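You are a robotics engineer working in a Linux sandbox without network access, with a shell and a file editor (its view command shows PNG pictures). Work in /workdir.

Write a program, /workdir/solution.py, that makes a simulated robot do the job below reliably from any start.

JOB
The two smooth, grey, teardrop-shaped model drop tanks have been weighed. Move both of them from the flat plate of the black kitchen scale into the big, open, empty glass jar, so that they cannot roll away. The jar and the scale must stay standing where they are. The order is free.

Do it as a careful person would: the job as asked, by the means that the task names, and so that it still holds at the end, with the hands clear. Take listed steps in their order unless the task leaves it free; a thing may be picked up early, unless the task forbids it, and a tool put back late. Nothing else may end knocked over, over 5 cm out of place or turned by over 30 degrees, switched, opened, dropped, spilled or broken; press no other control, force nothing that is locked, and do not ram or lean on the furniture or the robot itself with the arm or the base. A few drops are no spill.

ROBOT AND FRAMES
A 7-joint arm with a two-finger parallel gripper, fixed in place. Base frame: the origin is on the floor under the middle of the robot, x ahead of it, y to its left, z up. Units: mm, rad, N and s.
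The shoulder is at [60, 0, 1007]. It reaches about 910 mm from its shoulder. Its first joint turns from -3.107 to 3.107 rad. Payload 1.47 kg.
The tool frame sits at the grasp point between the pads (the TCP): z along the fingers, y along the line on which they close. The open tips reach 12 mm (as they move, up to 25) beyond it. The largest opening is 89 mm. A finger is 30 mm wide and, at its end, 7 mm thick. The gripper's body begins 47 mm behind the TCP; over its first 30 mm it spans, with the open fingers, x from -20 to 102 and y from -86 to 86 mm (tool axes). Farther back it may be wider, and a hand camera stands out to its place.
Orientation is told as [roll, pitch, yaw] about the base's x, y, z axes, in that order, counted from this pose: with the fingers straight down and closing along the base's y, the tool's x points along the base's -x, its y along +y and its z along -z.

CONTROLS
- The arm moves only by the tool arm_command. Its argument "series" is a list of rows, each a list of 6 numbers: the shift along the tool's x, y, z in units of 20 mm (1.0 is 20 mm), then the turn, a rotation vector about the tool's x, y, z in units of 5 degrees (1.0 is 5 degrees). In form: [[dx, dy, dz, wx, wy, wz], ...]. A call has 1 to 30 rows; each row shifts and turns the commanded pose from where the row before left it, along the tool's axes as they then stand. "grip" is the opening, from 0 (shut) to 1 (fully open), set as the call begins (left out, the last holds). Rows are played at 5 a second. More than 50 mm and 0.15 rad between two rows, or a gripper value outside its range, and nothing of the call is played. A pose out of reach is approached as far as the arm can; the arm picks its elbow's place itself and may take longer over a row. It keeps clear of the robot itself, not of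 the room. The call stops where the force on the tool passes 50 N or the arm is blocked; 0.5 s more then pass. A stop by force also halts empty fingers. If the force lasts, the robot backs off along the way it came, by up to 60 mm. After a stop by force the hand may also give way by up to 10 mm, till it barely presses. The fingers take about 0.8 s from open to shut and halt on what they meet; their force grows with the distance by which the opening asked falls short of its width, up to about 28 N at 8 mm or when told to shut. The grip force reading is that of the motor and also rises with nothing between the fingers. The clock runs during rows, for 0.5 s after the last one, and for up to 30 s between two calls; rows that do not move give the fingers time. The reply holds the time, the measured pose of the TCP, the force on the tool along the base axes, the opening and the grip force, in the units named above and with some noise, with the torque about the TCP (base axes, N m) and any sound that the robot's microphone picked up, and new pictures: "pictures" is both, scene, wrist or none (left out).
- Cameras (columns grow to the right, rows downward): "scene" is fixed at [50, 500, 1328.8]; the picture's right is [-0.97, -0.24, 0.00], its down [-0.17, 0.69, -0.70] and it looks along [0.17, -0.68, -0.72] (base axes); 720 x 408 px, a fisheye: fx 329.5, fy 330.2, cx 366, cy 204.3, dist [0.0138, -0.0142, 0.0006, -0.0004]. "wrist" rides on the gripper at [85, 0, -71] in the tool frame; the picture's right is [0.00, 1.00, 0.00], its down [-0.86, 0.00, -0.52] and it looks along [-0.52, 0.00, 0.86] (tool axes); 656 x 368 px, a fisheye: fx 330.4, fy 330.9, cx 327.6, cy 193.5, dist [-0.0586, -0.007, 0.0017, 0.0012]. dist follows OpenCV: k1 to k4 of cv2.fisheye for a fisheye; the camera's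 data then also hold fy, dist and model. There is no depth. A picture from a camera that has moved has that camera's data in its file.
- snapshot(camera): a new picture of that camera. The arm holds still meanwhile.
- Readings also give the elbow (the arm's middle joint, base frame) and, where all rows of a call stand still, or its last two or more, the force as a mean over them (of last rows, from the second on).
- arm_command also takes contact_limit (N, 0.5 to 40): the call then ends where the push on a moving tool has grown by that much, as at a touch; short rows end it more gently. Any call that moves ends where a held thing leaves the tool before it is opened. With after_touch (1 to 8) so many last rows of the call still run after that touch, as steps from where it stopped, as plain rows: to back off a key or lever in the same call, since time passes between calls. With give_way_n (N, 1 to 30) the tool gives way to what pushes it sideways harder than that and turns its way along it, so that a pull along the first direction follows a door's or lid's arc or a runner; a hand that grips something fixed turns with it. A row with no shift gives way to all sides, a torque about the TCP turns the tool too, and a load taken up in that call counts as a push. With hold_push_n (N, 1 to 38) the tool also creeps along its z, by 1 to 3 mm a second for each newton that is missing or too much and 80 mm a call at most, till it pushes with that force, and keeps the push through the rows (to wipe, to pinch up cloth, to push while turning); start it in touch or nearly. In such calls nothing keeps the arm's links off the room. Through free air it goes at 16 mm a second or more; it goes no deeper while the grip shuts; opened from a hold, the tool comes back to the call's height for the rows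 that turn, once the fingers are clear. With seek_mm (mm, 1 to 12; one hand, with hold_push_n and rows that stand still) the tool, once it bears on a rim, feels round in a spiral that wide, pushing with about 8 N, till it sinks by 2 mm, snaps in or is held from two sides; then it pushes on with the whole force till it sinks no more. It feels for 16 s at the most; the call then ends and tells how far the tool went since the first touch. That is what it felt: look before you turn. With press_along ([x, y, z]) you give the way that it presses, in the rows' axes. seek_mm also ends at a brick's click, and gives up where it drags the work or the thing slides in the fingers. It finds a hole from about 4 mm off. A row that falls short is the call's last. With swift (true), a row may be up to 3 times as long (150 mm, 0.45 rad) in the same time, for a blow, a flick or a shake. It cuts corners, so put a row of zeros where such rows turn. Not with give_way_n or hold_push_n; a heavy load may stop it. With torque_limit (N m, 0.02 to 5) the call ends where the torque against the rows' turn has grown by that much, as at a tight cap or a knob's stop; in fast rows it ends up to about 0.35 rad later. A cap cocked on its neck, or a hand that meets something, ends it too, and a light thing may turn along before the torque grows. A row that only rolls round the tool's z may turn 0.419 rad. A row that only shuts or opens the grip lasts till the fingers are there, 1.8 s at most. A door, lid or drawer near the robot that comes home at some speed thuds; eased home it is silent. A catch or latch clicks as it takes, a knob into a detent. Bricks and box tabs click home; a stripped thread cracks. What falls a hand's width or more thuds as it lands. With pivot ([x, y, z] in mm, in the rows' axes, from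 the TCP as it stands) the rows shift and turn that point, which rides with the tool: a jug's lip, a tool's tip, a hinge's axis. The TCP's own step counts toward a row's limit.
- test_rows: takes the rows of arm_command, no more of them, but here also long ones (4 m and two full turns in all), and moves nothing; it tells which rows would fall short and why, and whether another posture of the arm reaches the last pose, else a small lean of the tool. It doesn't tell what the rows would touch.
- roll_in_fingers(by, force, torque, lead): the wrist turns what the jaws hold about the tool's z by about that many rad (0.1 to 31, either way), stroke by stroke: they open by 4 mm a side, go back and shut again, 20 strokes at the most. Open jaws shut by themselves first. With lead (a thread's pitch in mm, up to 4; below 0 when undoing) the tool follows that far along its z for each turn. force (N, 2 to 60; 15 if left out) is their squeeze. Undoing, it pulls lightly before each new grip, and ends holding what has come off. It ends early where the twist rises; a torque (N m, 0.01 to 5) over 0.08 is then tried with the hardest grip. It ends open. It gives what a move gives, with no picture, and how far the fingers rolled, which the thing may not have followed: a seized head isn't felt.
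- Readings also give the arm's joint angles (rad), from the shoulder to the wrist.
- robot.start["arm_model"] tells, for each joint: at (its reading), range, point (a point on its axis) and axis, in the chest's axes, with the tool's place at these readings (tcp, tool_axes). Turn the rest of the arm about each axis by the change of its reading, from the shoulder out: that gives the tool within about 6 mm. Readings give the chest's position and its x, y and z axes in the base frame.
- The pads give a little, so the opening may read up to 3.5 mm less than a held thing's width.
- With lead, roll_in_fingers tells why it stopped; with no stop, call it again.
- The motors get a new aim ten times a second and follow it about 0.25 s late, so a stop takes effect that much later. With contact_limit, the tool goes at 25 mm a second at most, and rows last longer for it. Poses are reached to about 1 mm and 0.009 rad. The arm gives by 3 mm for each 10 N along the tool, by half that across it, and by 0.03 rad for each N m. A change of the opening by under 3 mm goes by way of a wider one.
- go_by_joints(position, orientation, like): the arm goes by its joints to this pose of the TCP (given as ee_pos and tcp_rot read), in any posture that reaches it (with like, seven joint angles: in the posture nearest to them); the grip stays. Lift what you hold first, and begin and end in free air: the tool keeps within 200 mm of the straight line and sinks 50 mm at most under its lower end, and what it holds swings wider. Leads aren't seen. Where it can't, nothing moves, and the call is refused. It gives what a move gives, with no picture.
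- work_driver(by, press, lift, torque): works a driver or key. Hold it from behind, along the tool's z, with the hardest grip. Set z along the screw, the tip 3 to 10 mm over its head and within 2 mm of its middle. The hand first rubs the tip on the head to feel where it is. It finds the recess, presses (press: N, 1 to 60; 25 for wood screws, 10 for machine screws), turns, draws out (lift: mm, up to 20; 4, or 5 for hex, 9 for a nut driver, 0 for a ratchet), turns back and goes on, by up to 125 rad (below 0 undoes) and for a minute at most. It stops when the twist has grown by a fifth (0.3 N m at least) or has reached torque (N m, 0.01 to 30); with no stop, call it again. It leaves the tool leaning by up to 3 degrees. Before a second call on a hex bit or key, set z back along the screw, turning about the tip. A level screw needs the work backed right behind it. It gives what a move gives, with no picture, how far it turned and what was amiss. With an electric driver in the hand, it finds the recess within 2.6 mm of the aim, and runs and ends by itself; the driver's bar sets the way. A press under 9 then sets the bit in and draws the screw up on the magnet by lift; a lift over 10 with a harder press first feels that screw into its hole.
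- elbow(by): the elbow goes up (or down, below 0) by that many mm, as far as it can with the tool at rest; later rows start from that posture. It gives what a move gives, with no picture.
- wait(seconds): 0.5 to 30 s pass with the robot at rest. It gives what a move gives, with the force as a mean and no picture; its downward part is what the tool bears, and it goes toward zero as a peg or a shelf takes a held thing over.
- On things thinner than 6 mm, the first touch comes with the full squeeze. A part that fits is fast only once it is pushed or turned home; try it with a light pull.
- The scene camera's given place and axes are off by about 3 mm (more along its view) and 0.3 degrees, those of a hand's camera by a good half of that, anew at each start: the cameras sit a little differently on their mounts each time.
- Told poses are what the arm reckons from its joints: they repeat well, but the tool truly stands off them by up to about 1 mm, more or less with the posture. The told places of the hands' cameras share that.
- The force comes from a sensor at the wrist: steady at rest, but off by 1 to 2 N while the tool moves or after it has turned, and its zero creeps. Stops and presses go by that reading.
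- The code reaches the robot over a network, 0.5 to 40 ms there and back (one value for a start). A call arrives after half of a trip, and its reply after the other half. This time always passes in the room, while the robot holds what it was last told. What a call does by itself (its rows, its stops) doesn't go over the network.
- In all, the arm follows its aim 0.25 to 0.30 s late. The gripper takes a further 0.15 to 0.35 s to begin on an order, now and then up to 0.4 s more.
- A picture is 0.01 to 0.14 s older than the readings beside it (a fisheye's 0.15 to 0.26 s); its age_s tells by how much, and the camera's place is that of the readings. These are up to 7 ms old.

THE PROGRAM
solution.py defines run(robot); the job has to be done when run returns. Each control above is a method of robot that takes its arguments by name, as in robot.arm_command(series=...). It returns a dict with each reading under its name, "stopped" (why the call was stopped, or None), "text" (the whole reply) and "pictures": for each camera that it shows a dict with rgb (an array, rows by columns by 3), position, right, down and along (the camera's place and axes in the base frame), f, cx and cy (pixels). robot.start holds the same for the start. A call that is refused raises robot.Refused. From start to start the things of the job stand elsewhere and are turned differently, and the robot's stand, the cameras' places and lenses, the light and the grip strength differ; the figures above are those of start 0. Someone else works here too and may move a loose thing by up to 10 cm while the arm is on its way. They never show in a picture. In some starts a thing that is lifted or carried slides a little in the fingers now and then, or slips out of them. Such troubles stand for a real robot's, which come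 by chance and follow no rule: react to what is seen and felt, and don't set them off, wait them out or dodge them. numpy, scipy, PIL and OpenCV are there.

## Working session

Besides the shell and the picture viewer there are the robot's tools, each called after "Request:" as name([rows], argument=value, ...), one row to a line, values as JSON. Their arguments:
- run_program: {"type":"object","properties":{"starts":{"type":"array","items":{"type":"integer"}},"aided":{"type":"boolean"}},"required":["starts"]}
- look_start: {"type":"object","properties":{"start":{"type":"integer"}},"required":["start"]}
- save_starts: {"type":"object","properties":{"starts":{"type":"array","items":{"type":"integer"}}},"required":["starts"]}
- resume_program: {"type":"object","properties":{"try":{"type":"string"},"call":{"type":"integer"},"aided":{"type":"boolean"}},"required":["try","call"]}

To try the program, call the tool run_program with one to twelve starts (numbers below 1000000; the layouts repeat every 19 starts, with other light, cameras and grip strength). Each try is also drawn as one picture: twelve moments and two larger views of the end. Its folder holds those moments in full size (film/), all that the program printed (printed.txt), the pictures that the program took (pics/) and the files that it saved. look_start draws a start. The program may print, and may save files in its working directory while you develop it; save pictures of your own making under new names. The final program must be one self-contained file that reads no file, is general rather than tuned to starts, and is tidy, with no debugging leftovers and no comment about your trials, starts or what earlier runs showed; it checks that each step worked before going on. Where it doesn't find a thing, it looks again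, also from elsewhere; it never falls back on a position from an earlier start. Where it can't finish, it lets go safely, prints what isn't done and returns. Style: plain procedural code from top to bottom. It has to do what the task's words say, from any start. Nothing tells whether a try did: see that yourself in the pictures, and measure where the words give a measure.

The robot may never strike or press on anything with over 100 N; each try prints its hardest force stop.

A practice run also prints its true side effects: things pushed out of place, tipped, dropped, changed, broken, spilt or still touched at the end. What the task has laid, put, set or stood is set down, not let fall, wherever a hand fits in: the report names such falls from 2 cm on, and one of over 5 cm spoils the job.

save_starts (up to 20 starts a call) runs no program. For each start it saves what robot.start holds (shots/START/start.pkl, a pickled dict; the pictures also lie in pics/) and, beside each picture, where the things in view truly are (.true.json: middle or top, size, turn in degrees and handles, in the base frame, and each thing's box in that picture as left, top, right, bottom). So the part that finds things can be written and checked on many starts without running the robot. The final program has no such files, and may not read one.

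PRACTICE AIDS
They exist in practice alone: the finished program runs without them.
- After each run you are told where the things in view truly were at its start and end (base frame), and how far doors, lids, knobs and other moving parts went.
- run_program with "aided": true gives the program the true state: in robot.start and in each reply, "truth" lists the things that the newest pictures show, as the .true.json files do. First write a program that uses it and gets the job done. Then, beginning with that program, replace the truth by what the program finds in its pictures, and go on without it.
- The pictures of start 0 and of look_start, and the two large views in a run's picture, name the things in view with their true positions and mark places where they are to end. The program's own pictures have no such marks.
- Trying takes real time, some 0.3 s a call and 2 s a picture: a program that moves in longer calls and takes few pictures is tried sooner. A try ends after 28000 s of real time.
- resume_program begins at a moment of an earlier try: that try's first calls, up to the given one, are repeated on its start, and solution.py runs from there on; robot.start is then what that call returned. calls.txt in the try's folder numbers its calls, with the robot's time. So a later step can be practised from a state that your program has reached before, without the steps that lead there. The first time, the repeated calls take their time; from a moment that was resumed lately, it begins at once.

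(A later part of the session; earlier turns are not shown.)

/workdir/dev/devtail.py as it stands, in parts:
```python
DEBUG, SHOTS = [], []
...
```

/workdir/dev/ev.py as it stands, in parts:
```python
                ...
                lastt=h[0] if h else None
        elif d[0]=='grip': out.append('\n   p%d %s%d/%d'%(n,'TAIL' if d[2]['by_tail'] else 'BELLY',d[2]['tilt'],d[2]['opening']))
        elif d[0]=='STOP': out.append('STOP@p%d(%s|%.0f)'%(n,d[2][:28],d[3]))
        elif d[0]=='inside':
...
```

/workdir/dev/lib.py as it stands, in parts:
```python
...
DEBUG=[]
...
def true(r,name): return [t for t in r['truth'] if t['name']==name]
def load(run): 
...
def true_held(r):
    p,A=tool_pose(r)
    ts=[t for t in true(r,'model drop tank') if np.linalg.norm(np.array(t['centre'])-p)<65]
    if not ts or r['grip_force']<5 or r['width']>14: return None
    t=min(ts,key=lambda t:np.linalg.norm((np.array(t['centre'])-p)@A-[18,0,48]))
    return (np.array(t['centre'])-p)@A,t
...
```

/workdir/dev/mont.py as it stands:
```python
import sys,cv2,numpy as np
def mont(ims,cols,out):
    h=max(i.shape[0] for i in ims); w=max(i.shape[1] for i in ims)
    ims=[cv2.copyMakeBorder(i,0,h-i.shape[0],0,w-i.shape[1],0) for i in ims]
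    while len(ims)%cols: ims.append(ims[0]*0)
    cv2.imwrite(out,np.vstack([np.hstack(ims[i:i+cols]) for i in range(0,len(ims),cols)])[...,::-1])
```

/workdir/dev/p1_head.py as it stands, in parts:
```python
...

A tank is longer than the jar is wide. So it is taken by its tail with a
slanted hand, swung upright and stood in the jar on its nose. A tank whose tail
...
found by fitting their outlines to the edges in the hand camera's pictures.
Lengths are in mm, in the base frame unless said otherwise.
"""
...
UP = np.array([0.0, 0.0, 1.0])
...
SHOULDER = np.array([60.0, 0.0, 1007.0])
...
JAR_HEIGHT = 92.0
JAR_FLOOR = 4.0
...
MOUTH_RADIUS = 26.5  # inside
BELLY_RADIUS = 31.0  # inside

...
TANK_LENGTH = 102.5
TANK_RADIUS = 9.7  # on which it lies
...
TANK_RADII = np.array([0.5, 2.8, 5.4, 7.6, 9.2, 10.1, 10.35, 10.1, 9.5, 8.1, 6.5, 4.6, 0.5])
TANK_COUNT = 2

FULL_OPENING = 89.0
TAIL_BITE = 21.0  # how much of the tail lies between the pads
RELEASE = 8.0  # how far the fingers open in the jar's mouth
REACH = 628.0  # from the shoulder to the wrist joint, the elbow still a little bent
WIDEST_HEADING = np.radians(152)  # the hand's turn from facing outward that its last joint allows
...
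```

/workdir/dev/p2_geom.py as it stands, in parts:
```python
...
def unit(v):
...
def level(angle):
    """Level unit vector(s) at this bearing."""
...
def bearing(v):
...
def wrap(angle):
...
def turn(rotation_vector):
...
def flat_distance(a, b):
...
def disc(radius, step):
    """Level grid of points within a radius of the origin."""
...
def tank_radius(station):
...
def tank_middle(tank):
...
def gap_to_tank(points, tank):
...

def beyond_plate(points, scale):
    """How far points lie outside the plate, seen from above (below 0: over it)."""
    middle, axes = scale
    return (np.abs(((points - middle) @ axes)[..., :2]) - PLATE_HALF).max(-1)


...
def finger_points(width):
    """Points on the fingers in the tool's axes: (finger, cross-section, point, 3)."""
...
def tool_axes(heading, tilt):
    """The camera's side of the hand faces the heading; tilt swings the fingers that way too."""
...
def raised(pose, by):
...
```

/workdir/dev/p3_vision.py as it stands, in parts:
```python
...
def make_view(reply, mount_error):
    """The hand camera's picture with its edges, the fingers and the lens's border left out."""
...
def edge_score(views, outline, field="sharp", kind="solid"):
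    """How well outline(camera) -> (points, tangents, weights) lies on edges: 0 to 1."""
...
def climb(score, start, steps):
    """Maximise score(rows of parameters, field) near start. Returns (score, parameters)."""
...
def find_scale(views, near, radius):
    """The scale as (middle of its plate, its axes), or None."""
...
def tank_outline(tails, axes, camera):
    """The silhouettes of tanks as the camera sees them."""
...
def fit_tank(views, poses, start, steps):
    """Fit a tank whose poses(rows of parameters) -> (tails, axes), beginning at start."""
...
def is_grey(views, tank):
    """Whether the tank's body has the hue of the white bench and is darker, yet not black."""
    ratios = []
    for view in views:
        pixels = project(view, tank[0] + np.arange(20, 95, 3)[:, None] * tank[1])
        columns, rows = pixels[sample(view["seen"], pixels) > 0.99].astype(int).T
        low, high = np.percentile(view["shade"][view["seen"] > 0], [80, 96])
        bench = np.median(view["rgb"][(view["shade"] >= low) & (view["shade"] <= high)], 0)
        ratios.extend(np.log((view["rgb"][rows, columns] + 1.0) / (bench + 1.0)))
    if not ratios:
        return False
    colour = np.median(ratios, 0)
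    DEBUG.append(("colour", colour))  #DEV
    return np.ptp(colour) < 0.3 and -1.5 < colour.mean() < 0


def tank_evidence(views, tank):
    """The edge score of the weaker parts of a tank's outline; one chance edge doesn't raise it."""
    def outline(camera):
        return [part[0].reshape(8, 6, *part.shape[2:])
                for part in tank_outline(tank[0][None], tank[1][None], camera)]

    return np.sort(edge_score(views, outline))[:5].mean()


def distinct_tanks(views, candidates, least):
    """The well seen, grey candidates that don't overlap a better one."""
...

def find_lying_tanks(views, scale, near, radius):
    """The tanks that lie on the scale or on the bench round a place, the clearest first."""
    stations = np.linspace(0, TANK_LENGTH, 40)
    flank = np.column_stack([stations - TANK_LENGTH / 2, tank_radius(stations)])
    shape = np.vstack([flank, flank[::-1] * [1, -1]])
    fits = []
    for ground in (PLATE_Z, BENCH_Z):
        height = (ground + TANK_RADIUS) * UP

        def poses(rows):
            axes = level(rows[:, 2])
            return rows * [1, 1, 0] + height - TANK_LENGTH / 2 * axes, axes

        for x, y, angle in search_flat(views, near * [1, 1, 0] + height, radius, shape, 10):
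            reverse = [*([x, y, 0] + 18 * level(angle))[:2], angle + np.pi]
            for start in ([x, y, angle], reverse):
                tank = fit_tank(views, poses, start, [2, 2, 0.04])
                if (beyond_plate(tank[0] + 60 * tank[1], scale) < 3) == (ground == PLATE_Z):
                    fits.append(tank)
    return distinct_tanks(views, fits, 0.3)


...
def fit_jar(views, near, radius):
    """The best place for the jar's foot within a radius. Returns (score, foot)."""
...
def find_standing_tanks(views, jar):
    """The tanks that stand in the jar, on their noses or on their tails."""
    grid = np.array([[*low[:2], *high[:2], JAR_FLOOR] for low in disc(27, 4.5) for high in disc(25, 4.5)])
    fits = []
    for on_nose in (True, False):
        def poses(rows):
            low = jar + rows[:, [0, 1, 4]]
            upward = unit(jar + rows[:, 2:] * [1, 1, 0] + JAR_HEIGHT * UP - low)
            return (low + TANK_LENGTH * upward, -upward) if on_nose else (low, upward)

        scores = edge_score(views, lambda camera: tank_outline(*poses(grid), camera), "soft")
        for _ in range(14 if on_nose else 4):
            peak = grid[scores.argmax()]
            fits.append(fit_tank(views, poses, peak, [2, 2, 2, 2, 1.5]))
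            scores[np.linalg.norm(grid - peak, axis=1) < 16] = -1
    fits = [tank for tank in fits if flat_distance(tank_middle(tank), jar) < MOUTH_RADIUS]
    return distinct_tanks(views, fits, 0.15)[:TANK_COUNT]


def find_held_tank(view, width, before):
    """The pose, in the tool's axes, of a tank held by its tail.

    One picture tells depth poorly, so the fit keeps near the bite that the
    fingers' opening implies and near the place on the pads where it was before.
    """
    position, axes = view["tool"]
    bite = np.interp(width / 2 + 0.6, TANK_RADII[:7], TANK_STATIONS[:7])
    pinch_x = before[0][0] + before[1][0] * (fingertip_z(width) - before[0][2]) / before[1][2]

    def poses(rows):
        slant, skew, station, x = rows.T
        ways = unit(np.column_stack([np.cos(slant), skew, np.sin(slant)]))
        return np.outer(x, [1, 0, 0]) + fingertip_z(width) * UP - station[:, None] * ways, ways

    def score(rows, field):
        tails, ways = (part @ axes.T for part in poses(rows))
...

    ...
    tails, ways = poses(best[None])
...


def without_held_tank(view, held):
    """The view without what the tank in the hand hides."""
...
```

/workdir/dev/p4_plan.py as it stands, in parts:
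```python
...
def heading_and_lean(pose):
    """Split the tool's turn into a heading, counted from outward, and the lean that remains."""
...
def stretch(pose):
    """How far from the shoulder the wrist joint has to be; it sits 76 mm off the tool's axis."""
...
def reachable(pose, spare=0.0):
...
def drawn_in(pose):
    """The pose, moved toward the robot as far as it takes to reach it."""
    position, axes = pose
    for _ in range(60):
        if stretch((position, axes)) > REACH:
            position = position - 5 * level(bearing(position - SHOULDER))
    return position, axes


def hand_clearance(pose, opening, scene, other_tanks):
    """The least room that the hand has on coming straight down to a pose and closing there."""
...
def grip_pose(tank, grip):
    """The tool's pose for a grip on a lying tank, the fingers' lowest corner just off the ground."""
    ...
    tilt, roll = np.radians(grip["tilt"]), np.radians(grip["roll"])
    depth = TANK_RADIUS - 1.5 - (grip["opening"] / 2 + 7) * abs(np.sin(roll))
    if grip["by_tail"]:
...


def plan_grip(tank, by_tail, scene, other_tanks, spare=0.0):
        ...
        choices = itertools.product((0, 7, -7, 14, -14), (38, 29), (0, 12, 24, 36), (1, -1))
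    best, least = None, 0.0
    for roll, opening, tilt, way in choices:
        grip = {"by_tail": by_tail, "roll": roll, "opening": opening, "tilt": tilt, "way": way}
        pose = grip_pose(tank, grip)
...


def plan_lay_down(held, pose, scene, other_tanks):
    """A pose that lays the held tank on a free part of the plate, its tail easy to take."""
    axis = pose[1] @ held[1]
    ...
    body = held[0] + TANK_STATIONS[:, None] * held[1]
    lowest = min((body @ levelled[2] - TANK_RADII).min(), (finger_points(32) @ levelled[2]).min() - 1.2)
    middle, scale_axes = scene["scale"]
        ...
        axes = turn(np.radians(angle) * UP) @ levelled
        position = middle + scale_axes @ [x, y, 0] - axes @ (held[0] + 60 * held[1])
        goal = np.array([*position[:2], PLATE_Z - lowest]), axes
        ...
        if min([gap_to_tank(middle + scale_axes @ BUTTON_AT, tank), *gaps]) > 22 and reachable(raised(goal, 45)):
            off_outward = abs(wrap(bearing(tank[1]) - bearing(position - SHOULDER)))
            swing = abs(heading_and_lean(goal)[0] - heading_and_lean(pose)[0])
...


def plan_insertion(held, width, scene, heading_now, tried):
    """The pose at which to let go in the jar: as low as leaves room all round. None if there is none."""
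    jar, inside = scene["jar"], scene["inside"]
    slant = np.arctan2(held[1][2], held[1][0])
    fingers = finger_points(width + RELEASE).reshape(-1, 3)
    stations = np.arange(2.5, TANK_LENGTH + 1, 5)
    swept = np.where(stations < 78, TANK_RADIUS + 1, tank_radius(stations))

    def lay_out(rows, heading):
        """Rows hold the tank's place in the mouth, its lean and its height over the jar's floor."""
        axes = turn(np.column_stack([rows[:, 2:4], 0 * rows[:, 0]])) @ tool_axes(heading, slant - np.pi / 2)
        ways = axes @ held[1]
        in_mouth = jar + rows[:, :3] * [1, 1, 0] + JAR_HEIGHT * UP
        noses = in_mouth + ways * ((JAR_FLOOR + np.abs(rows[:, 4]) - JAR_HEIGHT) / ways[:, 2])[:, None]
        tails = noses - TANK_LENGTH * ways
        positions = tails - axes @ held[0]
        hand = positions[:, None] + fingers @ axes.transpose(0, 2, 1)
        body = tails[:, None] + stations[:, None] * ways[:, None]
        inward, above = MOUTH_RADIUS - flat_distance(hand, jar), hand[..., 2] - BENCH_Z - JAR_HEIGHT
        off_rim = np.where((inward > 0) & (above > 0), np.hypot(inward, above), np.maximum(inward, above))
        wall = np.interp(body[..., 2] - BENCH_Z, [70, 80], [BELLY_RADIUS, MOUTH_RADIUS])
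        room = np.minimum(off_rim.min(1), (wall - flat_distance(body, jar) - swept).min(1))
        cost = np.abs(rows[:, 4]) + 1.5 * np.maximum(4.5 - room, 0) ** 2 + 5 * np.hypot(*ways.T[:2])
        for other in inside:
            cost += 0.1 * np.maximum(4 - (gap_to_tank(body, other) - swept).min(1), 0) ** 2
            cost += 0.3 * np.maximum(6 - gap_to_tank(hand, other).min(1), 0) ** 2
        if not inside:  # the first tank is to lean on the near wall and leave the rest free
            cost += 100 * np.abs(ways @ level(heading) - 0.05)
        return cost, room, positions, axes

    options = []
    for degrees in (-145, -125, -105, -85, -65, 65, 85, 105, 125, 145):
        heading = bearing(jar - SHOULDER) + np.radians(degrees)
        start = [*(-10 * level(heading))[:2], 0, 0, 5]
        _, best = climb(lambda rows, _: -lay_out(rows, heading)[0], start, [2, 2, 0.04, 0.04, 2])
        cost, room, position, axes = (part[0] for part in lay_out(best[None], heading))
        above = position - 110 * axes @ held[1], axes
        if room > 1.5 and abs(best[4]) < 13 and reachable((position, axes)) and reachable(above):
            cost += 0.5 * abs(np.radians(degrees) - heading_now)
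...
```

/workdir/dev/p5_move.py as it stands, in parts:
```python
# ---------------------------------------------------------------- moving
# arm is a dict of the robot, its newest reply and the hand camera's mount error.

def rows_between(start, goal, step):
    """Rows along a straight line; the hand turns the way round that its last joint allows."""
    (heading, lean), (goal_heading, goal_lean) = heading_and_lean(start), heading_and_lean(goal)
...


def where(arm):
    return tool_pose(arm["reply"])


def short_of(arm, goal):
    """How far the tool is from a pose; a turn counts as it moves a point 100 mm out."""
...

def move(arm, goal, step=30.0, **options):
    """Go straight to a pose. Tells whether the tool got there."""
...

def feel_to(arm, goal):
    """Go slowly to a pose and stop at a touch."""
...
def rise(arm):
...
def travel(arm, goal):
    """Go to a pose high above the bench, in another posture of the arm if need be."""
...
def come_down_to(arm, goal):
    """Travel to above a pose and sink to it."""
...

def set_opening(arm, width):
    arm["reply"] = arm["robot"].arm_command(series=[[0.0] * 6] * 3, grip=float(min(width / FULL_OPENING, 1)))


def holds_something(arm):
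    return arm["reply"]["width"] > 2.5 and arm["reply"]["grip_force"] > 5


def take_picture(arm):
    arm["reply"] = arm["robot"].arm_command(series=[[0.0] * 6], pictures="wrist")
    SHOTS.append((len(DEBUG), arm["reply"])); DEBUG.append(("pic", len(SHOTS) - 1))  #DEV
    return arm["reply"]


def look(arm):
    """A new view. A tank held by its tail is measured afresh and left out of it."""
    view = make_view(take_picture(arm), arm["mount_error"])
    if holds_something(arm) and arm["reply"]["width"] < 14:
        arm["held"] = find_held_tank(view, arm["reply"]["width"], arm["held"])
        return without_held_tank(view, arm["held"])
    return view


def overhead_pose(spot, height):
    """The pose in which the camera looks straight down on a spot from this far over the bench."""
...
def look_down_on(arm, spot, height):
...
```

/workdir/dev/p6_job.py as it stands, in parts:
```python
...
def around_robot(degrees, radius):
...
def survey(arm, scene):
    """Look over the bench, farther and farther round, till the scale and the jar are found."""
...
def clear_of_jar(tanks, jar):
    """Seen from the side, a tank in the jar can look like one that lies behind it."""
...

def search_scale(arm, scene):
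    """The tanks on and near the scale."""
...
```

```bash
cd /workdir/dev; python3 - <<'E'
def sub(s,a,b,new):
    i=s.index(a); j=s.index(b,i) if b else len(s); return s[:i]+new+s[j:]
s=open('p1_head.py').read()
s=sub(s,'A tank is longer','Lengths are','''A tank is longer than the jar is wide, and its smooth ends slip out of a pinch.
So it is taken by its belly with the fingers slanted toward its tail, swung
upright, lowered tail first into the jar as far as the fingers fit, and let go.
A tank that can't be taken that way is first turned round on the scale. All things
are found by fitting their outlines to the edges in the hand camera's pictures.
''')
s=s.replace('BELLY_RADIUS = 31.0','WALL_RADIUS = 31.0').replace('TANK_COUNT = 2','BELLY = 66.0  # the station where it is thickest\nTANK_COUNT = 2')
s=sub(s,'TAIL_BITE','REACH =','''GRIP_OPENING = 15.5  # a moderate squeeze on the belly
RELEASE = 4.5  # how far the fingers open in the jar's mouth
''')
open('p1_head.py','w').write(s)

s=open('p3_vision.py').read()
s=sub(s,'def find_held_tank','def without_held_tank','''def find_held_tank(view, before):
    """The held tank's pose in the tool's axes. One picture tells depth poorly, so it keeps near before."""
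    position, axes = view["tool"]
    belly = (before[0] + BELLY * before[1]) * [1, 0, 1]

    def poses(rows):
        slant, skew, ahead, across = rows.T[..., None]
        tailward = unit(np.hstack([np.cos(slant), skew, np.sin(slant)]))
        return belly + (BELLY + ahead) * tailward + across * np.cross([0, 1, 0], tailward), -tailward

    def score(rows, field):
        tails, ways = (part @ axes.T for part in poses(rows))
        fit = sum(share * edge_score([view], lambda camera: edges(position + tails, ways, camera), field, "glass")
                  for share, edges in ((0.7, tank_outline), (0.3, tank_seams)))
        return fit - np.abs(rows[:, 2:]) @ [0.004, 0.012]

    grid = np.array(list(itertools.product(slant_of(before) + np.linspace(-0.5, 0.5, 27), np.linspace(-0.12, 0.12, 7),
                                           np.arange(-12, 13, 2), (-6, -3, 0))))
    quality, best = climb(score, grid[score(grid, "soft").argmax()], [0.02, 0.02, 1, 1.5])
    DEBUG.append(("held", quality, best * [57.3, 1, 1, 1]))  #DEV
    tails, ways = poses(best[None])
    return (tails[0], ways[0]) if quality > 0.15 else before


''')
s=sub(s,'    colour = np.median(ratios, 0)','\n\ndef tank_evidence','''    DEBUG.append(("colour", np.percentile(np.ptp(ratios, axis=1), 80), np.median(ratios)))  #DEV
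    return np.percentile(np.ptp(ratios, axis=1), 80) < 0.3 and -1.3 < np.median(ratios) < 0
''')
s=s.replace('def find_lying_tanks(views, scale, near, radius):','def find_lying_tanks(views, scale, near, radius, least):').replace('distinct_tanks(views, fits, 0.3)','distinct_tanks(views, fits, least)').replace('tank[0] + 60 * tank[1]','tank[0] + BELLY * tank[1]')
s=s.replace('for on_nose in (True, False):','for on_nose in (False, True):').replace('14 if on_nose else 4','4 if on_nose else 14')
open('p3_vision.py','w').write(s)

s=open('p2_geom.py').read()
s+='''

def slant_of(held):
    """The angle from the tool's x toward its z at which the held tank's tail points."""
    return np.arctan2(-held[1][2], -held[1][0])
'''
open('p2_geom.py','w').write(s)

s=open('p4_plan.py').read()
s=sub(s,'    depth = TANK_RADIUS - 1.5','    best, least = None','''    depth = TANK_RADIUS - 1 - (grip["opening"] / 2 + 7) * abs(np.sin(roll))
    station = BELLY - grip["way"] * 15 * (1 - grip["tilt"] / 45) ** 2  # the belly lies well within the pads
    axes = turn(roll * axis) @ tool_axes(bearing(grip["way"] * axis), tilt)
    over_corner = np.array([-15 + depth * np.sin(tilt), 0, 25 - depth * np.cos(tilt)])
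    return tail + station * axis - axes @ over_corner, axes


def plan_grip(tank, for_jar, scene, other_tanks, spare=0.0):
    """The best grip for standing a tank in the jar, or else for turning it round. None if there is none."""
    if for_jar:
        choices = itertools.product((0,), (38, 30), (42, 36, 30), (-1,))
    else:
        choices = itertools.product((0, 7, -7, 14, -14), (38, 30), (0, 12, 24, 36), (1, -1))
''')
s=s.replace('"by_tail": by_tail','"for_jar": for_jar')
s=s.replace('its tail easy to take.','its tail pointing outward.').replace('held[0] + 60 * held[1]','held[0] + BELLY * held[1]').replace('wrap(bearing(tank[1]) - bearing(position','wrap(bearing(-tank[1]) - bearing(position')
s=s.replace('(body @ levelled[2] - TANK_RADII).min(), (finger_points(32) @ levelled[2]).min() - 1.2)','(body @ levelled[2] - TANK_RADII).min(), (finger_points(32) @ levelled[2]).min() - 1)')
s=sub(s,'def plan_insertion',None,'''def plan_insertion(held, width, scene, heading_now, tried):
    """The pose at which to let go in the jar: as low as leaves room all round. None if there is none."""
    jar = scene["jar"]
    fingers = finger_points(width + RELEASE).reshape(-1, 3)
    stations = np.arange(0, TANK_LENGTH, 5)
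    swept = tank_radius(np.maximum(stations, 30))

    def lay_out(rows, heading):
        """Rows hold the tank's place in the mouth, its lean and its height over the jar's floor."""
        axes = turn(np.column_stack([rows[:, 2:4], 0 * rows[:, 0]])) @ tool_axes(heading, slant_of(held) - np.pi / 2)
        ways = axes @ held[1]
        in_mouth = jar + rows[:, :3] * [1, 1, 0] + JAR_HEIGHT * UP
        tails = in_mouth + ways * ((JAR_FLOOR + rows[:, 4] - JAR_HEIGHT) / ways[:, 2])[:, None]
        positions = tails - axes @ held[0]
        hand = positions[:, None] + fingers @ axes.transpose(0, 2, 1)
        body = tails[:, None] + stations[:, None] * ways[:, None]
        room = np.minimum(gap_to_glass(hand, jar).min(1), (gap_to_glass(body, jar) - swept).min(1))
        cost = np.abs(rows[:, 4]) + 1.5 * np.maximum(5 - room, 0) ** 2 + 20 * (ways[:, :2] ** 2).sum(1)
        cost += 500 * np.maximum(axes[:, 2, 2] + np.cos(np.radians(52)), 0)  # keeps the camera off the bench
        for other in scene["inside"]:
            cost += 0.05 * np.maximum(2 - (gap_to_tank(body, other) - tank_radius(stations)).min(1), 0) ** 2
            cost += 0.3 * np.maximum(5 - gap_to_tank(hand, other).min(1), 0) ** 2
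        return cost, room, positions, axes

    options = []
    for degrees in (-145, -120, -95, -70, -45, -15, 15, 45, 70, 95, 120, 145):
        heading = bearing(jar - SHOULDER) + np.radians(degrees)
        start = [*(-10 * level(heading))[:2], 0, 0, 32]
        _, best = climb(lambda rows, _: -lay_out(rows, heading)[0], start, [2, 2, 0.04, 0.04, 2])
        cost, room, position, axes = (part[0] for part in lay_out(best[None], heading))
        above = position + LEAD_IN * axes @ held[1], axes
        if room > 2 and best[4] < LONGEST_DROP and reachable((position, axes)) and reachable(above):
            cost += 1.5 * abs(np.radians(degrees) - heading_now)
            cost += 20 * sum(axes[:, 0] @ earlier[1][:, 0] > 0.9 for earlier in tried)
            options.append((cost, (position, axes)))
            DEBUG.append(("option", degrees, cost, room, best))  #DEV
    return min(options, key=lambda option: option[0])[1] if options else None
''')
open('p4_plan.py','w').write(s)

s=open('p2_geom.py').read()
s=s.replace('def beyond_plate','''def gap_to_glass(points, jar):
    """The room that points in or over the jar have."""
    heights = points[..., 2] - jar[2]
    inward = np.interp(heights, [70, 80], [WALL_RADIUS, MOUTH_RADIUS]) - flat_distance(points, jar)
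    above = heights - JAR_HEIGHT
    return np.where((inward > 0) & (above > 0), np.hypot(inward, above), np.maximum(inward, above))


def beyond_plate''')
open('p2_geom.py','w').write(s)
s=open('p1_head.py').read()
s=s.replace('REACH = 628','''LEAD_IN = 90.0  # the straight way into the jar
LONGEST_DROP = 42.0  # to the jar's floor, which the fingers can't reach
REACH = 628''')
open('p1_head.py','w').write(s)
E
cat > t17.py <<'E'
from lib import *
np.set_printoptions(precision=2)
for jar in ([291,392,740.],[484,588,740.]):
  jar=np.array(jar)
  for tilt in (42,30):
    t=(np.array([600,300,767.7]),level(np.radians(200))); p,A=grip_pose(t,dict(tilt=tilt,roll=0,opening=38,way=-1)); h=((t[0]-p)@A,t[1]@A)
    for an in (None,0,90,180):
        ins=[]
        if an is not None:
            d=level(bearing(jar-SHOULDER)+np.radians(an)); low=jar+4*UP-28*d; ins=[(low,unit(jar+92*UP+20*d-low))]
        DEBUG.clear(); t0=time.time(); g=plan_insertion(h,19.6,dict(jar=jar,inside=ins),0,[]); b=min(DEBUG,key=lambda d:d[2]) if DEBUG else None
        print(jar[0],tilt,an,[d[1] for d in DEBUG],b and (b[1],'%.1f %.1f'%b[2:4],b[4]),round(time.time()-t0,1))
E
python3 t17.py
```

```text
291.0 42 None [-145, -120, -95, -70, -45, -15, 15, 45, 70, 95, 120, 145] (-15, '33.8 4.1', array([-8.83, -8.71,  0.06, -0.06, 32.  ])) 0.8
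291.0 42 0 [-145, -120, -45, -15, 15, 45, 120, 145] (-15, '37.4 4.3', array([-9.63, -7.81,  0.04,  0.05, 35.2 ])) 1.6
291.0 42 90 [-145, -120, -95, -70, -45, 45, 70, 95, 120, 145] (70, '38.9 4.2', array([ 7.86, -9.72, -0.02, -0.01, 35.  ])) 1.4
291.0 42 180 [-145, -120, -70, -45, -15, 15, 45, 70, 120, 145] (-145, '41.2 4.3', array([-2.78, 11.97, -0.04,  0.12, 35.6 ])) 1.6
291.0 30 None [-145, -120, -95, -70, -45, -15, 15, 45, 70, 95, 120, 145] (15, '37.7 4.4', array([-2.67, -9.64,  0.21, -0.06, 35.8 ])) 0.8
291.0 30 0 [-145, -70, -45, -15, 15, 45, 70, 145] (15, '41.7 4.0', array([ -2.17, -12.14,   0.11,  -0.13,  35.8 ])) 1.6
291.0 30 90 [-120, -95, -70, -45, 45, 70, 95, 120, 145] (70, '43.1 4.0', array([  6.86, -10.22,   0.05,   0.17,  35.8 ])) 1.8
291.0 30 180 [-145, -120, -15, 15, 45, 120, 145] (-145, '45.1 4.1', array([-2.08, 11.97, -0.16,  0.1 , 36.2 ])) 1.6
484.0 42 None [-145, -120, 120, 145] (-120, '36.8 4.3', array([-4.8 , 11.12, -0.11, -0.06, 32.6 ])) 0.7
484.0 42 0 [-145, -120, 120, 145] (145, '47.0 4.6', array([ 9.64,  1.49, -0.16,  0.03, 37.5 ])) 1.5
484.0 42 90 [-145, -120, -95, 120, 145] (120, '40.2 4.4', array([12.15, -0.01,  0.09,  0.03, 34.8 ])) 1.6
484.0 42 180 [-145, -120, 120, 145] (145, '41.2 4.5', array([11.94,  2.59, -0.11, -0.02, 35.8 ])) 1.7
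484.0 30 None [-145, -120, 120, 145] (-120, '40.5 4.4', array([-4.1 ,  9.12, -0.2 , -0.09, 35.8 ])) 0.9
484.0 30 0 [-145, 120, 145] (-145, '49.7 4.5', array([-1.86,  6.2 , -0.23,  0.15, 40.3 ])) 1.7
484.0 30 90 [-120, 120, 145] (120, '44.3 4.1', array([11.95, -0.01,  0.11,  0.14, 36.  ])) 1.6
484.0 30 180 [-145, -120, 120, 145] (-145, '45.1 4.1', array([-1.06, 11.8 , -0.14,  0.11, 36.4 ])) 1.6
```

```bash
cd /workdir/dev; cat > sub.py <<'E'
def sub(s,a,b,new):
    i=s.index(a); j=s.index(b,i) if b else len(s); return s[:i]+new+s[j:]
def rep(s,a,b):
    assert a in s, a
    return s.replace(a,b)
E
python3 - <<'E'
from sub import *
s=open('p4_plan.py').read()
s=sub(s,'    for _ in range(60):','    return position, axes\n\n\ndef hand_cl','''    inward = -level(bearing(position - SHOULDER))
    while stretch((position, axes)) > REACH:
        position = position + inward
''')
open('p4_plan.py','w').write(s)

s=open('p3_vision.py').read()
s=rep(s,'def find_lying_tanks','''def refit_lying_tank(views, tank):
    """The tank's pose near the given one; two views also tell whether it is propped up on something."""
    middle, axis = tank_middle(tank), tank[1]

    def poses(rows):
        axes = unit(axis + rows[:, 3:] @ [np.cross(UP, axis), UP])
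        middles = np.maximum(middle + rows[:, :3], [-np.inf, -np.inf, BENCH_Z + TANK_RADIUS - 1])
        return middles - TANK_LENGTH / 2 * axes, axes

    free = len(views) > 1
    grid = np.array([[*shift[:2], lift, swing, 0] for shift in disc(21, 3) for swing in np.linspace(-0.24, 0.24, 7)
                     for lift in ((-10, -5, 0, 5, 10) if free else (0,))])
    scores = edge_score(views, lambda camera: tank_outline(*poses(grid), camera), "soft")
    return fit_tank(views, poses, grid[scores.argmax()], [2, 2, 2 * free, 0.04, 0.04 * free])


def find_lying_tanks''')
open('p3_vision.py','w').write(s)

s=open('p5_move.py').read()
s=rep(s,"# arm is a dict of the robot, its newest reply and the hand camera's mount error.","# arm is a dict of the robot, its newest reply, the hand camera's mount error and\n# the held tank's pose in the tool's axes (None while the hand is empty).")
s=sub(s,'    """Rows along a straight line','def where','''    """Rows along a straight line, kept within reach; the hand turns the way that its last joint allows."""
    (heading, lean), (goal_heading, goal_lean) = heading_and_lean(start), heading_and_lean(goal)
    heading += bearing(start[0] - SHOULDER)
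    goal_heading += bearing(goal[0] - SHOULDER)
    angle = np.hypot(goal_heading - heading, np.linalg.norm(goal_lean - lean))
    count = int(np.hypot(np.linalg.norm(goal[0] - start[0]) / step, angle / 0.11)) + 1
    rows, (position, axes) = [], start
    for share in np.arange(1, count + 1) / count:
        following = drawn_in((start[0] + share * (goal[0] - start[0]),
                              turn((heading + share * (goal_heading - heading)) * UP)
                              @ turn(lean + share * (goal_lean - lean)) @ tool_axes(0, 0)))
        spin = Rotation.from_matrix(axes.T @ following[1]).as_rotvec(degrees=True)
        rows.append(np.concatenate([(following[0] - position) @ axes / 20, spin / 5]).tolist())
        position, axes = following
    return rows


''')
s=sub(s,'def move(arm','def feel_to','''def command(arm, rows, **options):
    """Play rows and notice a tank that has left the fingers."""
    reply = arm["reply"] = arm["robot"].arm_command(series=rows, **options)
    if arm["held"] and reply["width"] < GRIP_OPENING + 1:
        print("The tank has slipped out of the fingers.")
        DEBUG.append(("note", "LOST%s" % np.round(reply["ee_pos"])))  #DEV
        arm["held"] = None
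    return reply


def move(arm, goal, step=30.0, **options):
    """Go straight to a pose. Tells whether the tool got there."""
    rows = rows_between(where(arm), goal, step)
    for first in range(0, len(rows), 30):
        if command(arm, rows[first:first + 30], **options)["stopped"]:
            DEBUG.append(("STOP", arm["reply"]["clock"], arm["reply"]["stopped"][:110], short_of(arm, goal), arm["reply"]["joint angles"]))  #DEV
            break
    DEBUG.append(("move", arm["reply"]["clock"], where(arm)[0], short_of(arm, goal), np.array(arm["reply"]["joint angles"]), arm["reply"]["width"]))  #DEV
    return short_of(arm, goal) < 4


''')
s=sub(s,'def set_opening','def overhead_pose','''def set_opening(arm, width):
    arm["held"] = None
    return command(arm, [[0.0] * 6] * 3, grip=float(min(width / FULL_OPENING, 1)))["width"]


def take_picture(arm):
    reply = command(arm, [[0.0] * 6], pictures="wrist")
    SHOTS.append((len(DEBUG), arm["reply"])); DEBUG.append(("pic", len(SHOTS) - 1))  #DEV
    return reply


def look(arm):
    """A new view. A held tank is measured afresh and left out of it."""
    view = make_view(take_picture(arm), arm["mount_error"])
    if arm["held"]:
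        arm["held"] = find_held_tank(view, arm["held"])
        DEBUG.append(("heldat", tank_middle(arm["held"]), arm["held"][1]))  #DEV
        return without_held_tank(view, arm["held"])
    return view


''')
open('p5_move.py','w').write(s)

s=open('p6_job.py').read()
s=sub(s,'def search_scale',None,'''def look_twice(arm, spot):
    sideways = level(bearing(spot - SHOULDER) + np.pi / 2)
    return [look_down_on(arm, spot + aside * sideways, 295) for aside in (45, -45)]


def search_scale(arm, scene):
    """The tanks on and near the scale."""
    views = look_twice(arm, scene["scale"][0])
    scene["scale"] = find_scale(views, scene["scale"][0], 280) or scene["scale"]
    return clear_of_jar(find_lying_tanks(views, scene["scale"], scene["scale"][0], 220, 0.26), scene["jar"])


def search_bench(arm, scene):
    """Look for a stray tank, round the jar and the scale first, and take a closer look at what may be one."""
    spots = [around_robot(degrees, radius) for radius, order in ((500, 1), (720, -1))
             for degrees in (10, 28, 45, 62, 80)[::order]]
    checked = []
    for spot in [scene["jar"], scene["scale"][0], *spots]:
        view = look_down_on(arm, spot, 300)
        for tank in clear_of_jar(find_lying_tanks([view], scene["scale"], spot, 240, 0.14), scene["jar"])[:3]:
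            if all(flat_distance(tank_middle(tank), other) > 20 for other in checked):
                checked.append(tank_middle(tank))
                views = look_twice(arm, tank_middle(tank))
                guesses = tank, (tank[0] + (TANK_LENGTH + 18) * tank[1], -tank[1])
                tanks = distinct_tanks(views, [refit_lying_tank(views, guess) for guess in guesses], 0.22)
                if tanks:
                    return tanks
    return []


def inspect_jar(arm, scene, heading):
    """Look at the jar from two sides and note its place and contents. Tells whether it was there."""
    for _ in range(3):
        axes = tool_axes(bearing(scene["jar"] - SHOULDER) + heading, np.radians(-10))
        views = []
        for aside in (-75, 75):
            travel(arm, drawn_in((scene["jar"] + 230 * UP + axes @ [35, aside, 0], axes)))
            views.append(look(arm))
        quality, jar = fit_jar(views, scene["jar"], 140)
        if quality < 0.25:
            heading = -heading
            continue
        shift, scene["jar"] = flat_distance(jar, scene["jar"]), jar
        if shift < 25:
            scene["inside"] = find_standing_tanks(views, jar)
            DEBUG.append(("inside", [tank_middle(t) for t in scene["inside"]]))  #DEV
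            return True
    return False


def nearer_side(arm):
    """The heading for looking at the jar that takes the smaller turn of the hand."""
    return np.copysign(np.radians(115), heading_and_lean(where(arm))[0])


def pick_up(arm, tank, grip):
    """Take a lying tank and lift it a little; arm["held"] tells whether that worked."""
    set_opening(arm, grip["opening"])
    if not come_down_to(arm, raised(grip_pose(tank, grip), 45)):
        return
    views = [look(arm)]
    expected, tank = tank, refit_lying_tank(views, tank)
    DEBUG.append(("hover", tank_evidence(views, tank), tank_middle(tank), tank_middle(expected)))  #DEV
    if tank_evidence(views, tank) < 0.15 or flat_distance(tank[0], expected[0]) > 10:
        print("The tank isn't seen where it was; looking again.")
        return
    pose = grip_pose(tank, grip)
    if move(arm, raised(pose, 28), step=8.0) and feel_to(arm, pose):
        if 18 < set_opening(arm, GRIP_OPENING) < 26:
            position, axes = where(arm)
            arm["held"] = (tank[0] - position) @ axes, tank[1] @ axes
        else:
            print("The fingers didn't close on the tank's belly; looking again.")
            set_opening(arm, grip["opening"])
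    move(arm, raised(where(arm), 45), step=8.0)


def lay_on_scale(arm, scene, other_tanks, picked_at):
    """Lay the held tank down so that it can be taken for the jar, or else back where it was."""
    goal = plan_lay_down(arm["held"], picked_at, scene, other_tanks) or picked_at
    above = raised(goal, 45)
    way = np.linspace(where(arm)[0], above[0], 20)
    if flat_distance(way, scene["jar"]).min() > 150 and abs(way[0, 2] - way[-1, 2]) < 10:
        move(arm, above, step=15.0)
    if arm["held"] and (short_of(arm, above) < 4 or come_down_to(arm, above)):
        feel_to(arm, goal)
    elif arm["held"] and come_down_to(arm, raised(picked_at, 45)):
        feel_to(arm, picked_at)
    set_opening(arm, arm["reply"]["width"] + 14)
    move(arm, raised(where(arm), 45), step=8.0)


def follow_jar(view, jar):
    """The jar's place if the view shows it about where it was, else None."""
    here, foot = fit_jar([view], jar, 4)
    anywhere, _ = fit_jar([view], jar, 110)
    return foot if flat_distance(foot, jar) < 8 and here > max(0.12, 0.75 * anywhere) else None


def lower_into_jar(arm, goal, scene):
    """Lower the tank along its own axis, watching it and the jar. Tells whether it may be let go."""
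    planned, way = arm["held"], goal[1] @ arm["held"][1]
    for back in (60, 30, 0, None):
        jar = follow_jar(look(arm), scene["jar"])
        if not arm["held"]:
            return False
        if jar is None:
            print("The jar isn't seen where it was; looking again.")
            return False
        if back is None:
            return True
        if np.linalg.norm(np.cross(arm["held"][0] - planned[0], planned[1])) > 10:
            print("The tank has shifted in the fingers; looking again.")
            return False
        goal, scene["jar"] = (goal[0] + jar - scene["jar"], goal[1]), jar
        if not feel_to(arm, (goal[0] + back * way, goal[1])) and short_of(arm, goal) > 7:
            print("Something is in the way at the jar; looking again.")
            return False


def stand_in_jar(arm, scene):
    """Stand the held tank in the jar. Tells whether it was let go there."""
    tried = []
    for attempt in range(5):
        if not arm["held"] or (attempt and not inspect_jar(arm, scene, nearer_side(arm))):
            break
        heading = heading_and_lean(where(arm))[0]
        goal = arm["held"] and plan_insertion(arm["held"], arm["reply"]["width"], scene, heading, tried)
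        if not goal:
            continue
        tried.append(goal)
        lead_in = LEAD_IN * goal[1] @ arm["held"][1]
        if travel(arm, (goal[0] + lead_in, goal[1])):
            lowered = lower_into_jar(arm, goal, scene)
            if lowered:
                set_opening(arm, arm["reply"]["width"] + RELEASE)
                take_picture(arm)  #DEV
            position, axes = where(arm)
            move(arm, (position + lead_in * (1 - (position - goal[0])[2] / lead_in[2]), axes), step=6.0)
            if lowered:
                return True
    return False


def choose_grip(tanks, scene, straight_to_jar):
    """Of the lying tanks, one that can be taken: (tank, grip, the other tanks), or None."""
    for for_jar in (straight_to_jar, not straight_to_jar):
        for tank in tanks:
            others = [other for other in tanks if other is not tank]
            grip = plan_grip(tank, for_jar, scene, others)
            if grip:
                return tank, grip, others
    return None


def move_tanks(arm):
    """Do the job. Returns what isn't done, or None."""
    scene = {"scale": None, "jar": None, "inside": []}
    if not survey(arm, scene):
        return "the scale and the jar weren't both found, so no tank was moved"
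    misses, let_go = 0, 0
    for _ in range(16):
        rise(arm)
        set_opening(arm, FULL_OPENING)
        tanks = search_scale(arm, scene)
        if not tanks:
            for degrees in (115, 60, -115):
                if len(scene["inside"]) < let_go:
                    inspect_jar(arm, scene, np.radians(degrees))
            if min(len(scene["inside"]), let_go) < TANK_COUNT:
                tanks = search_bench(arm, scene)
        if not tanks:
            break
        choice = choose_grip(tanks, scene, misses % 3 < 2)
        if choice is None:
            return "a tank lies where the hand can't take it safely"
        tank, grip, others = choice
        DEBUG.append(("grip", tank_middle(tank), grip))  #DEV
        pick_up(arm, tank, grip)
        misses = 0 if arm["held"] else misses + 1
        if misses:
            continue
        picked_at = raised(where(arm), -45)
        if grip["for_jar"]:
            let_go += stand_in_jar(arm, scene)
        if arm["held"]:
            lay_on_scale(arm, scene, others, picked_at)
        if grip["for_jar"] and not inspect_jar(arm, scene, nearer_side(arm)):
            scene["jar"] = None
            if not survey(arm, scene):
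                return "the jar is no longer to be found"
    if len(scene["inside"]) < TANK_COUNT:
        return f"only {len(scene['inside'])} of the {TANK_COUNT} tanks can be seen in the jar"
    return None


def run(robot):
    arm = {"robot": robot, "reply": robot.start, "mount_error": np.zeros(3), "held": None}
    undone = move_tanks(arm)
    rise(arm)
    print(f"Not done: {undone}." if undone else "Both tanks stand in the jar.")
''')
open('p6_job.py','w').write(s)
s=open('ev.py').read().replace("'TAIL' if d[2]['by_tail'] else 'BELLY'","'JAR' if d[2]['for_jar'] else 'TURN'").replace("d[2][:28]","d[2][15:32]")
open('ev.py','w').write(s)
s=open('lib.py').read().replace("r['grip_force']<5 or r['width']>14","r['grip_force']<4 or not 16.5<r['width']<22").replace("-p)<65]","-p)<35]").replace("[18,0,48]","[2,0,28]")
open('lib.py','w').write(s)
E
sh build.sh
```

```text
1053 ../solution.py
```

Request:
run_program(starts=[3,4,5,6,9], aided=true)

```text
start 3: the program ran to its end; ended at 179 s after 88 calls; force stops 0; side effects: none; picture: runs/009_start3/film.png
truly, at the start (base frame, mm): model drop tank middle [522.0, 328.0, 769.0], turned 7.0 degrees; waste jar middle [437.0, 508.0, 786.0], turned -129.0 degrees; model drop tank middle [611.0, 312.0, 769.0], turned -135.0 degrees; kitchen scale tare button middle [558.0, 240.0, 759.0], slid to -0.0 (shut 0.0, open 2.0)
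truly, at the end (base frame, mm): model drop tank middle [442.0, 508.0, 791.0], turned 162.0 degrees; waste jar middle [437.0, 508.0, 786.0], turned -129.0 degrees; model drop tank middle [423.0, 515.0, 793.0], turned 145.0 degrees; kitchen scale tare button middle [558.0, 240.0, 759.0], slid to -0.0 (shut 0.0, open 2.0); kitchen scale middle [580.0, 339.0, 749.0], turned -45.0 degrees; art brush middle [615.0, 502.0, 745.0], turned -37.0 degrees; left model wing middle [815.0, 292.0, 747.0], turned -45.0 degrees; sponge middle [778.0, 537.0, 756.0]; spare mixing cup middle [566.0, 693.0, 759.0], turned 35.0 degrees; spare mixing cup middle [502.0, 693.0, 759.0], turned -5.0 degrees
truly, parts that move: kitchen scale tare button slides from 0 (shut) to 2 (open) mm: -0 at the start, -0 to -0 on the way, -0 at the end; shaker switch turns from -14 (shut) to 14 (open) degrees: -14 at the start, -14 to -14 on the way, -14 at the end
Both tanks stand in the jar.

start 4: the program ran to its end; ended at 230 s after 107 calls; force stops 0; side effects: none; picture: runs/009_start4/film.png
truly, at the start (base frame, mm): model drop tank middle [549.0, 315.0, 769.0], turned -121.0 degrees; waste jar middle [461.0, 478.0, 786.0], turned 46.0 degrees; model drop tank middle [622.0, 263.0, 769.0], turned -99.0 degrees; kitchen scale tare button middle [593.0, 204.0, 759.0], slid to -0.0 (shut 0.0, open 2.0)
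truly, at the end (base frame, mm): model drop tank middle [461.0, 477.0, 787.0], turned -60.0 degrees; waste jar middle [462.0, 478.0, 786.0], turned 46.0 degrees; model drop tank middle [475.0, 464.0, 794.0], turned -4.0 degrees; kitchen scale tare button middle [593.0, 204.0, 759.0], slid to -0.0 (shut 0.0, open 2.0); kitchen scale middle [615.0, 304.0, 749.0], turned -45.0 degrees; art brush middle [651.0, 467.0, 745.0], turned -37.0 degrees; left model wing middle [850.0, 256.0, 747.0], turned -45.0 degrees; sponge middle [813.0, 502.0, 756.0]; spare mixing cup middle [601.0, 658.0, 759.0], turned 35.0 degrees; spare mixing cup middle [537.0, 658.0, 759.0], turned -5.0 degrees
truly, parts that move: kitchen scale tare button slides from 0 (shut) to 2 (open) mm: -0 at the start, -0 to -0 on the way, -0 at the end; airbrush trigger slides from 0 (shut) to 4 (open) mm: -0 at the start, -0 to -0 on the way, -0 at the end
Both tanks stand in the jar.

start 5: the program ran to its end; ended at 226 s after 106 calls; force stops 0; side effects: none; picture: runs/009_start5/film.png
truly, at the start (base frame, mm): model drop tank middle [541.0, 316.0, 769.0], turned -137.0 degrees; waste jar middle [266.0, 471.0, 786.0], turned 155.0 degrees; model drop tank middle [646.0, 304.0, 769.0], turned -145.0 degrees
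truly, at the end (base frame, mm): model drop tank middle [271.0, 481.0, 794.0], turned -166.0 degrees; waste jar middle [266.0, 471.0, 786.0], turned 155.0 degrees; model drop tank middle [262.0, 464.0, 788.0], turned -31.0 degrees; kitchen scale tare button middle [558.0, 240.0, 759.0], slid to -0.0 (shut 0.0, open 2.0); kitchen scale middle [580.0, 340.0, 749.0], turned -45.0 degrees; art brush middle [615.0, 502.0, 745.0], turned -37.0 degrees; left model wing middle [815.0, 292.0, 747.0], turned -45.0 degrees; sponge middle [778.0, 538.0, 756.0]; spare mixing cup middle [565.0, 693.0, 759.0], turned 35.0 degrees; spare mixing cup middle [502.0, 693.0, 759.0], turned -5.0 degrees
truly, parts that move: kitchen scale tare button slides from 0 (shut) to 2 (open) mm: -0 at the start, -0 to -0 on the way, -0 at the end; airbrush trigger slides from 0 (shut) to 4 (open) mm: -0 at the start, -0 to -0 on the way, -0 at the end
Both tanks stand in the jar.

start 6: the program ran to its end; ended at 216 s after 101 calls; force stops 0; side effects: none; picture: runs/009_start6/film.png
truly, at the start (base frame, mm): model drop tank middle [656.0, 405.0, 769.0], turned -160.0 degrees; waste jar middle [484.0, 588.0, 786.0], turned -125.0 degrees; model drop tank middle [705.0, 290.0, 769.0], turned 41.0 degrees; kitchen scale tare button middle [629.0, 240.0, 759.0], slid to -0.0 (shut 0.0, open 2.0); kitchen scale middle [650.0, 340.0, 749.0], turned -45.0 degrees
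truly, at the end (base frame, mm): model drop tank middle [486.0, 605.0, 794.0], turned 87.0 degrees; waste jar middle [484.0, 588.0, 786.0], turned -125.0 degrees; model drop tank middle [481.0, 588.0, 786.0], turned 112.0 degrees; paint stirrer middle [467.0, 686.0, 742.0], turned -47.0 degrees; paint stirrer middle [485.0, 718.0, 742.0], turned -41.0 degrees; spare mixing cup middle [572.0, 693.0, 759.0], turned -5.0 degrees; spare mixing cup middle [636.0, 693.0, 759.0], turned 35.0 degrees; spare mixing cup middle [594.0, 764.0, 759.0], turned -45.0 degrees; airbrush middle [356.0, 910.0, 827.0], turned -31.0 degrees; art brush middle [686.0, 502.0, 745.0], turned -37.0 degrees; airbrush holder middle [331.0, 903.0, 791.0], turned -45.0 degrees; air hose middle [552.0, 906.0, 763.0]; kitchen scale middle [650.0, 340.0, 749.0], turned -45.0 degrees; waste jar lid middle [795.0, 676.0, 746.0], turned -45.0 degrees
truly, parts that move: kitchen scale tare button slides from 0 (shut) to 2 (open) mm: -0 at the start, -0 to -0 on the way, -0 at the end; shaker switch turns from -14 (shut) to 14 (open) degrees: -14 at the start, -14 to -14 on the way, -14 at the end
The tank has shifted in the fingers; looking again.
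Both tanks stand in the jar.

start 9: the program ran to its end; ended at 144 s after 70 calls; force stops 0; side effects: none; picture: runs/009_start9/film.png
truly, at the start (base frame, mm): model drop tank middle [542.0, 345.0, 769.0], turned 58.0 degrees; waste jar middle [387.0, 362.0, 786.0], turned -34.0 degrees; model drop tank middle [621.0, 316.0, 769.0], turned 2.0 degrees; kitchen scale tare button middle [522.0, 205.0, 759.0], slid to -0.0 (shut 0.0, open 2.0); kitchen scale middle [544.0, 304.0, 749.0], turned -45.0 degrees
truly, at the end (base frame, mm): model drop tank middle [375.0, 353.0, 794.0], turned 22.0 degrees; waste jar middle [381.0, 357.0, 786.0], turned -28.0 degrees; model drop tank middle [381.0, 372.0, 793.0], turned 13.0 degrees; kitchen scale tare button middle [522.0, 205.0, 759.0], slid to -0.0 (shut 0.0, open 2.0); kitchen scale middle [544.0, 304.0, 749.0], turned -45.0 degrees; art brush middle [580.0, 467.0, 745.0], turned -37.0 degrees; left model wing middle [779.0, 257.0, 747.0], turned -45.0 degrees; sponge middle [742.0, 502.0, 756.0]; spare mixing cup middle [530.0, 658.0, 759.0], turned 35.0 degrees; spare mixing cup middle [466.0, 658.0, 759.0], turned -5.0 degrees
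truly, parts that move: kitchen scale tare button slides from 0 (shut) to 2 (open) mm: -0 at the start, -0 to -0 on the way, -0 at the end; airbrush trigger slides from 0 (shut) to 4 (open) mm: -0 at the start, -0 to -0 on the way, -0 at the end
Both tanks stand in the jar.
```

```bash
cd /workdir/dev; python3 ev.py ../runs/009*; cat > hv.py <<'E'
from lib import *
import sys
for run in sys.argv[1:]:
    run=run.split('/')[-1]; D,S,me=load(run)
    for k,d in enumerate(D):
        if d[0]=='pic': r=S[d[1]]; n=d[1]
        if d[0]=='heldat':
            h=true_held(r); a=-d[2]; 
            print(run[4:],n,'w%.1f'%r['width'],'q%.2f'%D[k-1][1],D[k-1][2],'true',h and h[0],'err',h and d[1]+1.8*np.array([a[2],0,-a[0]])-h[0])
        if d[0]=='hover':
            t=min(true(r,'model drop tank'),key=lambda t:flat_distance(np.array(t['centre']),d[2])); print(run[4:],n,'hover %.2f'%d[1],(d[2]-t['centre'])[:2],(d[3]-t['centre'])[:2],t['tilt'])
E
python3 hv.py ../runs/009_start{4,6,9}
```

```text
009_start3 
   p4 JAR42/38 in1[37 10 9] 
   p14 TURN0/38 STOP@p15(12: the force on |1) 
   p17 JAR42/38 in2[39 26 12]
009_start4 
   p4 TURN0/38 
   p7 JAR42/38 in2[36 21 4] 
   p17 TURN0/38 
   p20 JAR42/38 in2[30 26 19]
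009_start5 
   p4 TURN0/38 
   p7 JAR42/38 in1[37 11 8] 
   p17 TURN0/38 
   p20 JAR42/38 in2[42 25 18]
009_start6 
   p4 JAR42/38 in1[17 7 6] in1[20 12 12] 
   p17 TURN12/38 STOP@p18(12: the force on |1) 
   p20 JAR42/38 in1[24 14 12] in2[25 17 16]
009_start9 
   p4 JAR42/38 in1[39 9 2] 
   p14 JAR42/38 JARMOVE18(3) JARMOVE19(6) in2[51 35 12]
start4 5 hover 0.62 [-0.6  0.4] [-1.3  1. ] 1
start4 8 hover 0.69 [ 0.9 -0.5] [0.2 1.2] 18
start4 9 w20.5 q0.34 [43.1 -0.  -0.1 -2.2] true [ 3.5 -0.7 27.9] err [-1.9  0.7  0.6]
start4 10 w20.5 q0.49 [38.6  0.   0.8  1.5] true [ 2.6 -0.8 27.5] err [ 1.2  0.9 -0.6]
start4 11 w20.5 q0.46 [39.2  0.   0.   0. ] true [ 2.9 -0.8 28.4] err [ 0.8  1.  -1.4]
start4 12 w20.5 q0.42 [40.2  0.  -0.1 -0.2] true [ 3.  -1.1 27.8] err [ 0.4  1.2 -0.5]
start4 18 hover 0.72 [-0.8  0.1] [-1.6  1.2] 18
start4 21 hover 0.68 [-1.   0.8] [-1.4  0.6] 18
start4 22 w20.1 q0.39 [42.1 -0.   0.5 -1.1] true [ 3.5  0.  28.2] err [-0.5 -0.   0.5]
start4 23 w20.1 q0.41 [37.4  0.   0.8  0. ] true [ 4.   0.2 28.1] err [ 0.3 -0.1  0. ]
start4 24 w20.1 q0.43 [38.6  0.  -0.1  0. ] true [ 3.8 -0.2 28. ] err [0.2 0.3 0.3]
start4 25 w20.1 q0.30 [43.3 -0.  -0.6  0. ] true [ 3.6 -0.7 28.5] err [-0.7  0.5  0.4]
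start6 5 hover 0.46 [-1.  -0.1] [-0.6  0.1] 1
start6 6 w19.2 q0.25 [64.6 -0.  -0.9  0. ] true [-2.5 -0.1 23.6] err [ 1.1 -0.3  6.2]
start6 7 w19.2 q0.35 [47.9  0.  -6.1 -0.1] true [-2.1  0.5 23.2] err [-0.2 -0.5 -0.6]
start6 8 w19.2 q0.39 [47.6 -0.   0.  -0.2] true [-2.8  0.4 23.3] err [ 0.5 -0.4 -0.7]
start6 9 w19.2 q0.34 [43.1 -0.   1.2  0.4] true [-1.7 -0.5 23. ] err [ 1.2  0.4 -0.7]
start6 10 w19.2 q0.41 [44.3 -0.  -0.1  0.2] true [-1.5 -0.7 23.1] err [ 0.9  0.7 -0.7]
start6 11 w19.2 q0.39 [45.2 -0.  -0.6  0.2] true [-1.4  0.  22.7] err [ 0.4 -0.1 -0.6]
start6 12 w19.2 q0.37 [43.8  0.   0.3  0. ] true [-0.8 -0.5 22.8] err [ 0.2  0.5 -0.9]
start6 18 hover 0.74 [-1.1 -0.2] [-1.1 -0.7] 18
start6 21 hover 0.64 [-1.3  0.3] [-1.3  1.3] 18
start6 22 w19.2 q0.30 [45.7 -0.  -5.8  3.1] true [-1.2 -0.8 23.5] err [ 1.6  0.7 -1.9]
start6 23 w19.2 q0.29 [46.9 -0.  -0.4  0. ] true [-1.1 -0.6 22.7] err [ 1.   0.5 -1.2]
start6 24 w19.2 q0.40 [45.8 -0.   0.6  0.2] true [-0.6 -0.5 23.3] err [ 1.3  0.4 -1.7]
start6 25 w19.2 q0.19 [42.3  0.   0.2  0. ] true [-1.4 -0.7 23.4] err [ 2.8  1.1 -2.3]
start9 5 hover 0.42 [0.6 1.1] [0.1 0.1] 1
start9 6 w19.2 q0.45 [36.7 -0.  -5.6  0. ] true [-2.6  0.3 24.7] err [ 1.4 -0.4 -1.4]
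start9 7 w19.2 q0.45 [39.5 -0.   0.6  0. ] true [-2.2  0.1 24.2] err [ 1.1 -0.2  0.1]
start9 8 w19.2 q0.27 [33.1  0.   0.1  0. ] true [-2.2 -0.3 24.2] err [ 2.   0.3 -1.2]
start9 9 w19.2 q0.27 [37.4 -0.  -0.8  0.1] true [-2.  -0.5 24.6] err [ 0.6  0.4 -1.2]
start9 15 hover 0.63 [-0.4  0.7] [-0.2  0.7] 18
start9 16 w20.3 q0.43 [44.8 -0.   0.5 -0.4] true [ 3.2  0.6 27.8] err [-0.5 -0.6  0.7]
start9 17 w20.3 q0.45 [40.1 -0.   0.8 -2.5] true [ 2.7  0.2 28.1] err [-0.3 -0.2  1.8]
start9 18 w20.3 q0.35 [40.7 -0.   0.  -0.9] true [ 2.9  0.1 27.9] err [-1.2 -0.1  2.7]
start9 19 w20.3 q0.43 [40.7  0.   0.1  0. ] true [ 3.8  0.3 28.2] err [-2.  -0.2  2.5]
```

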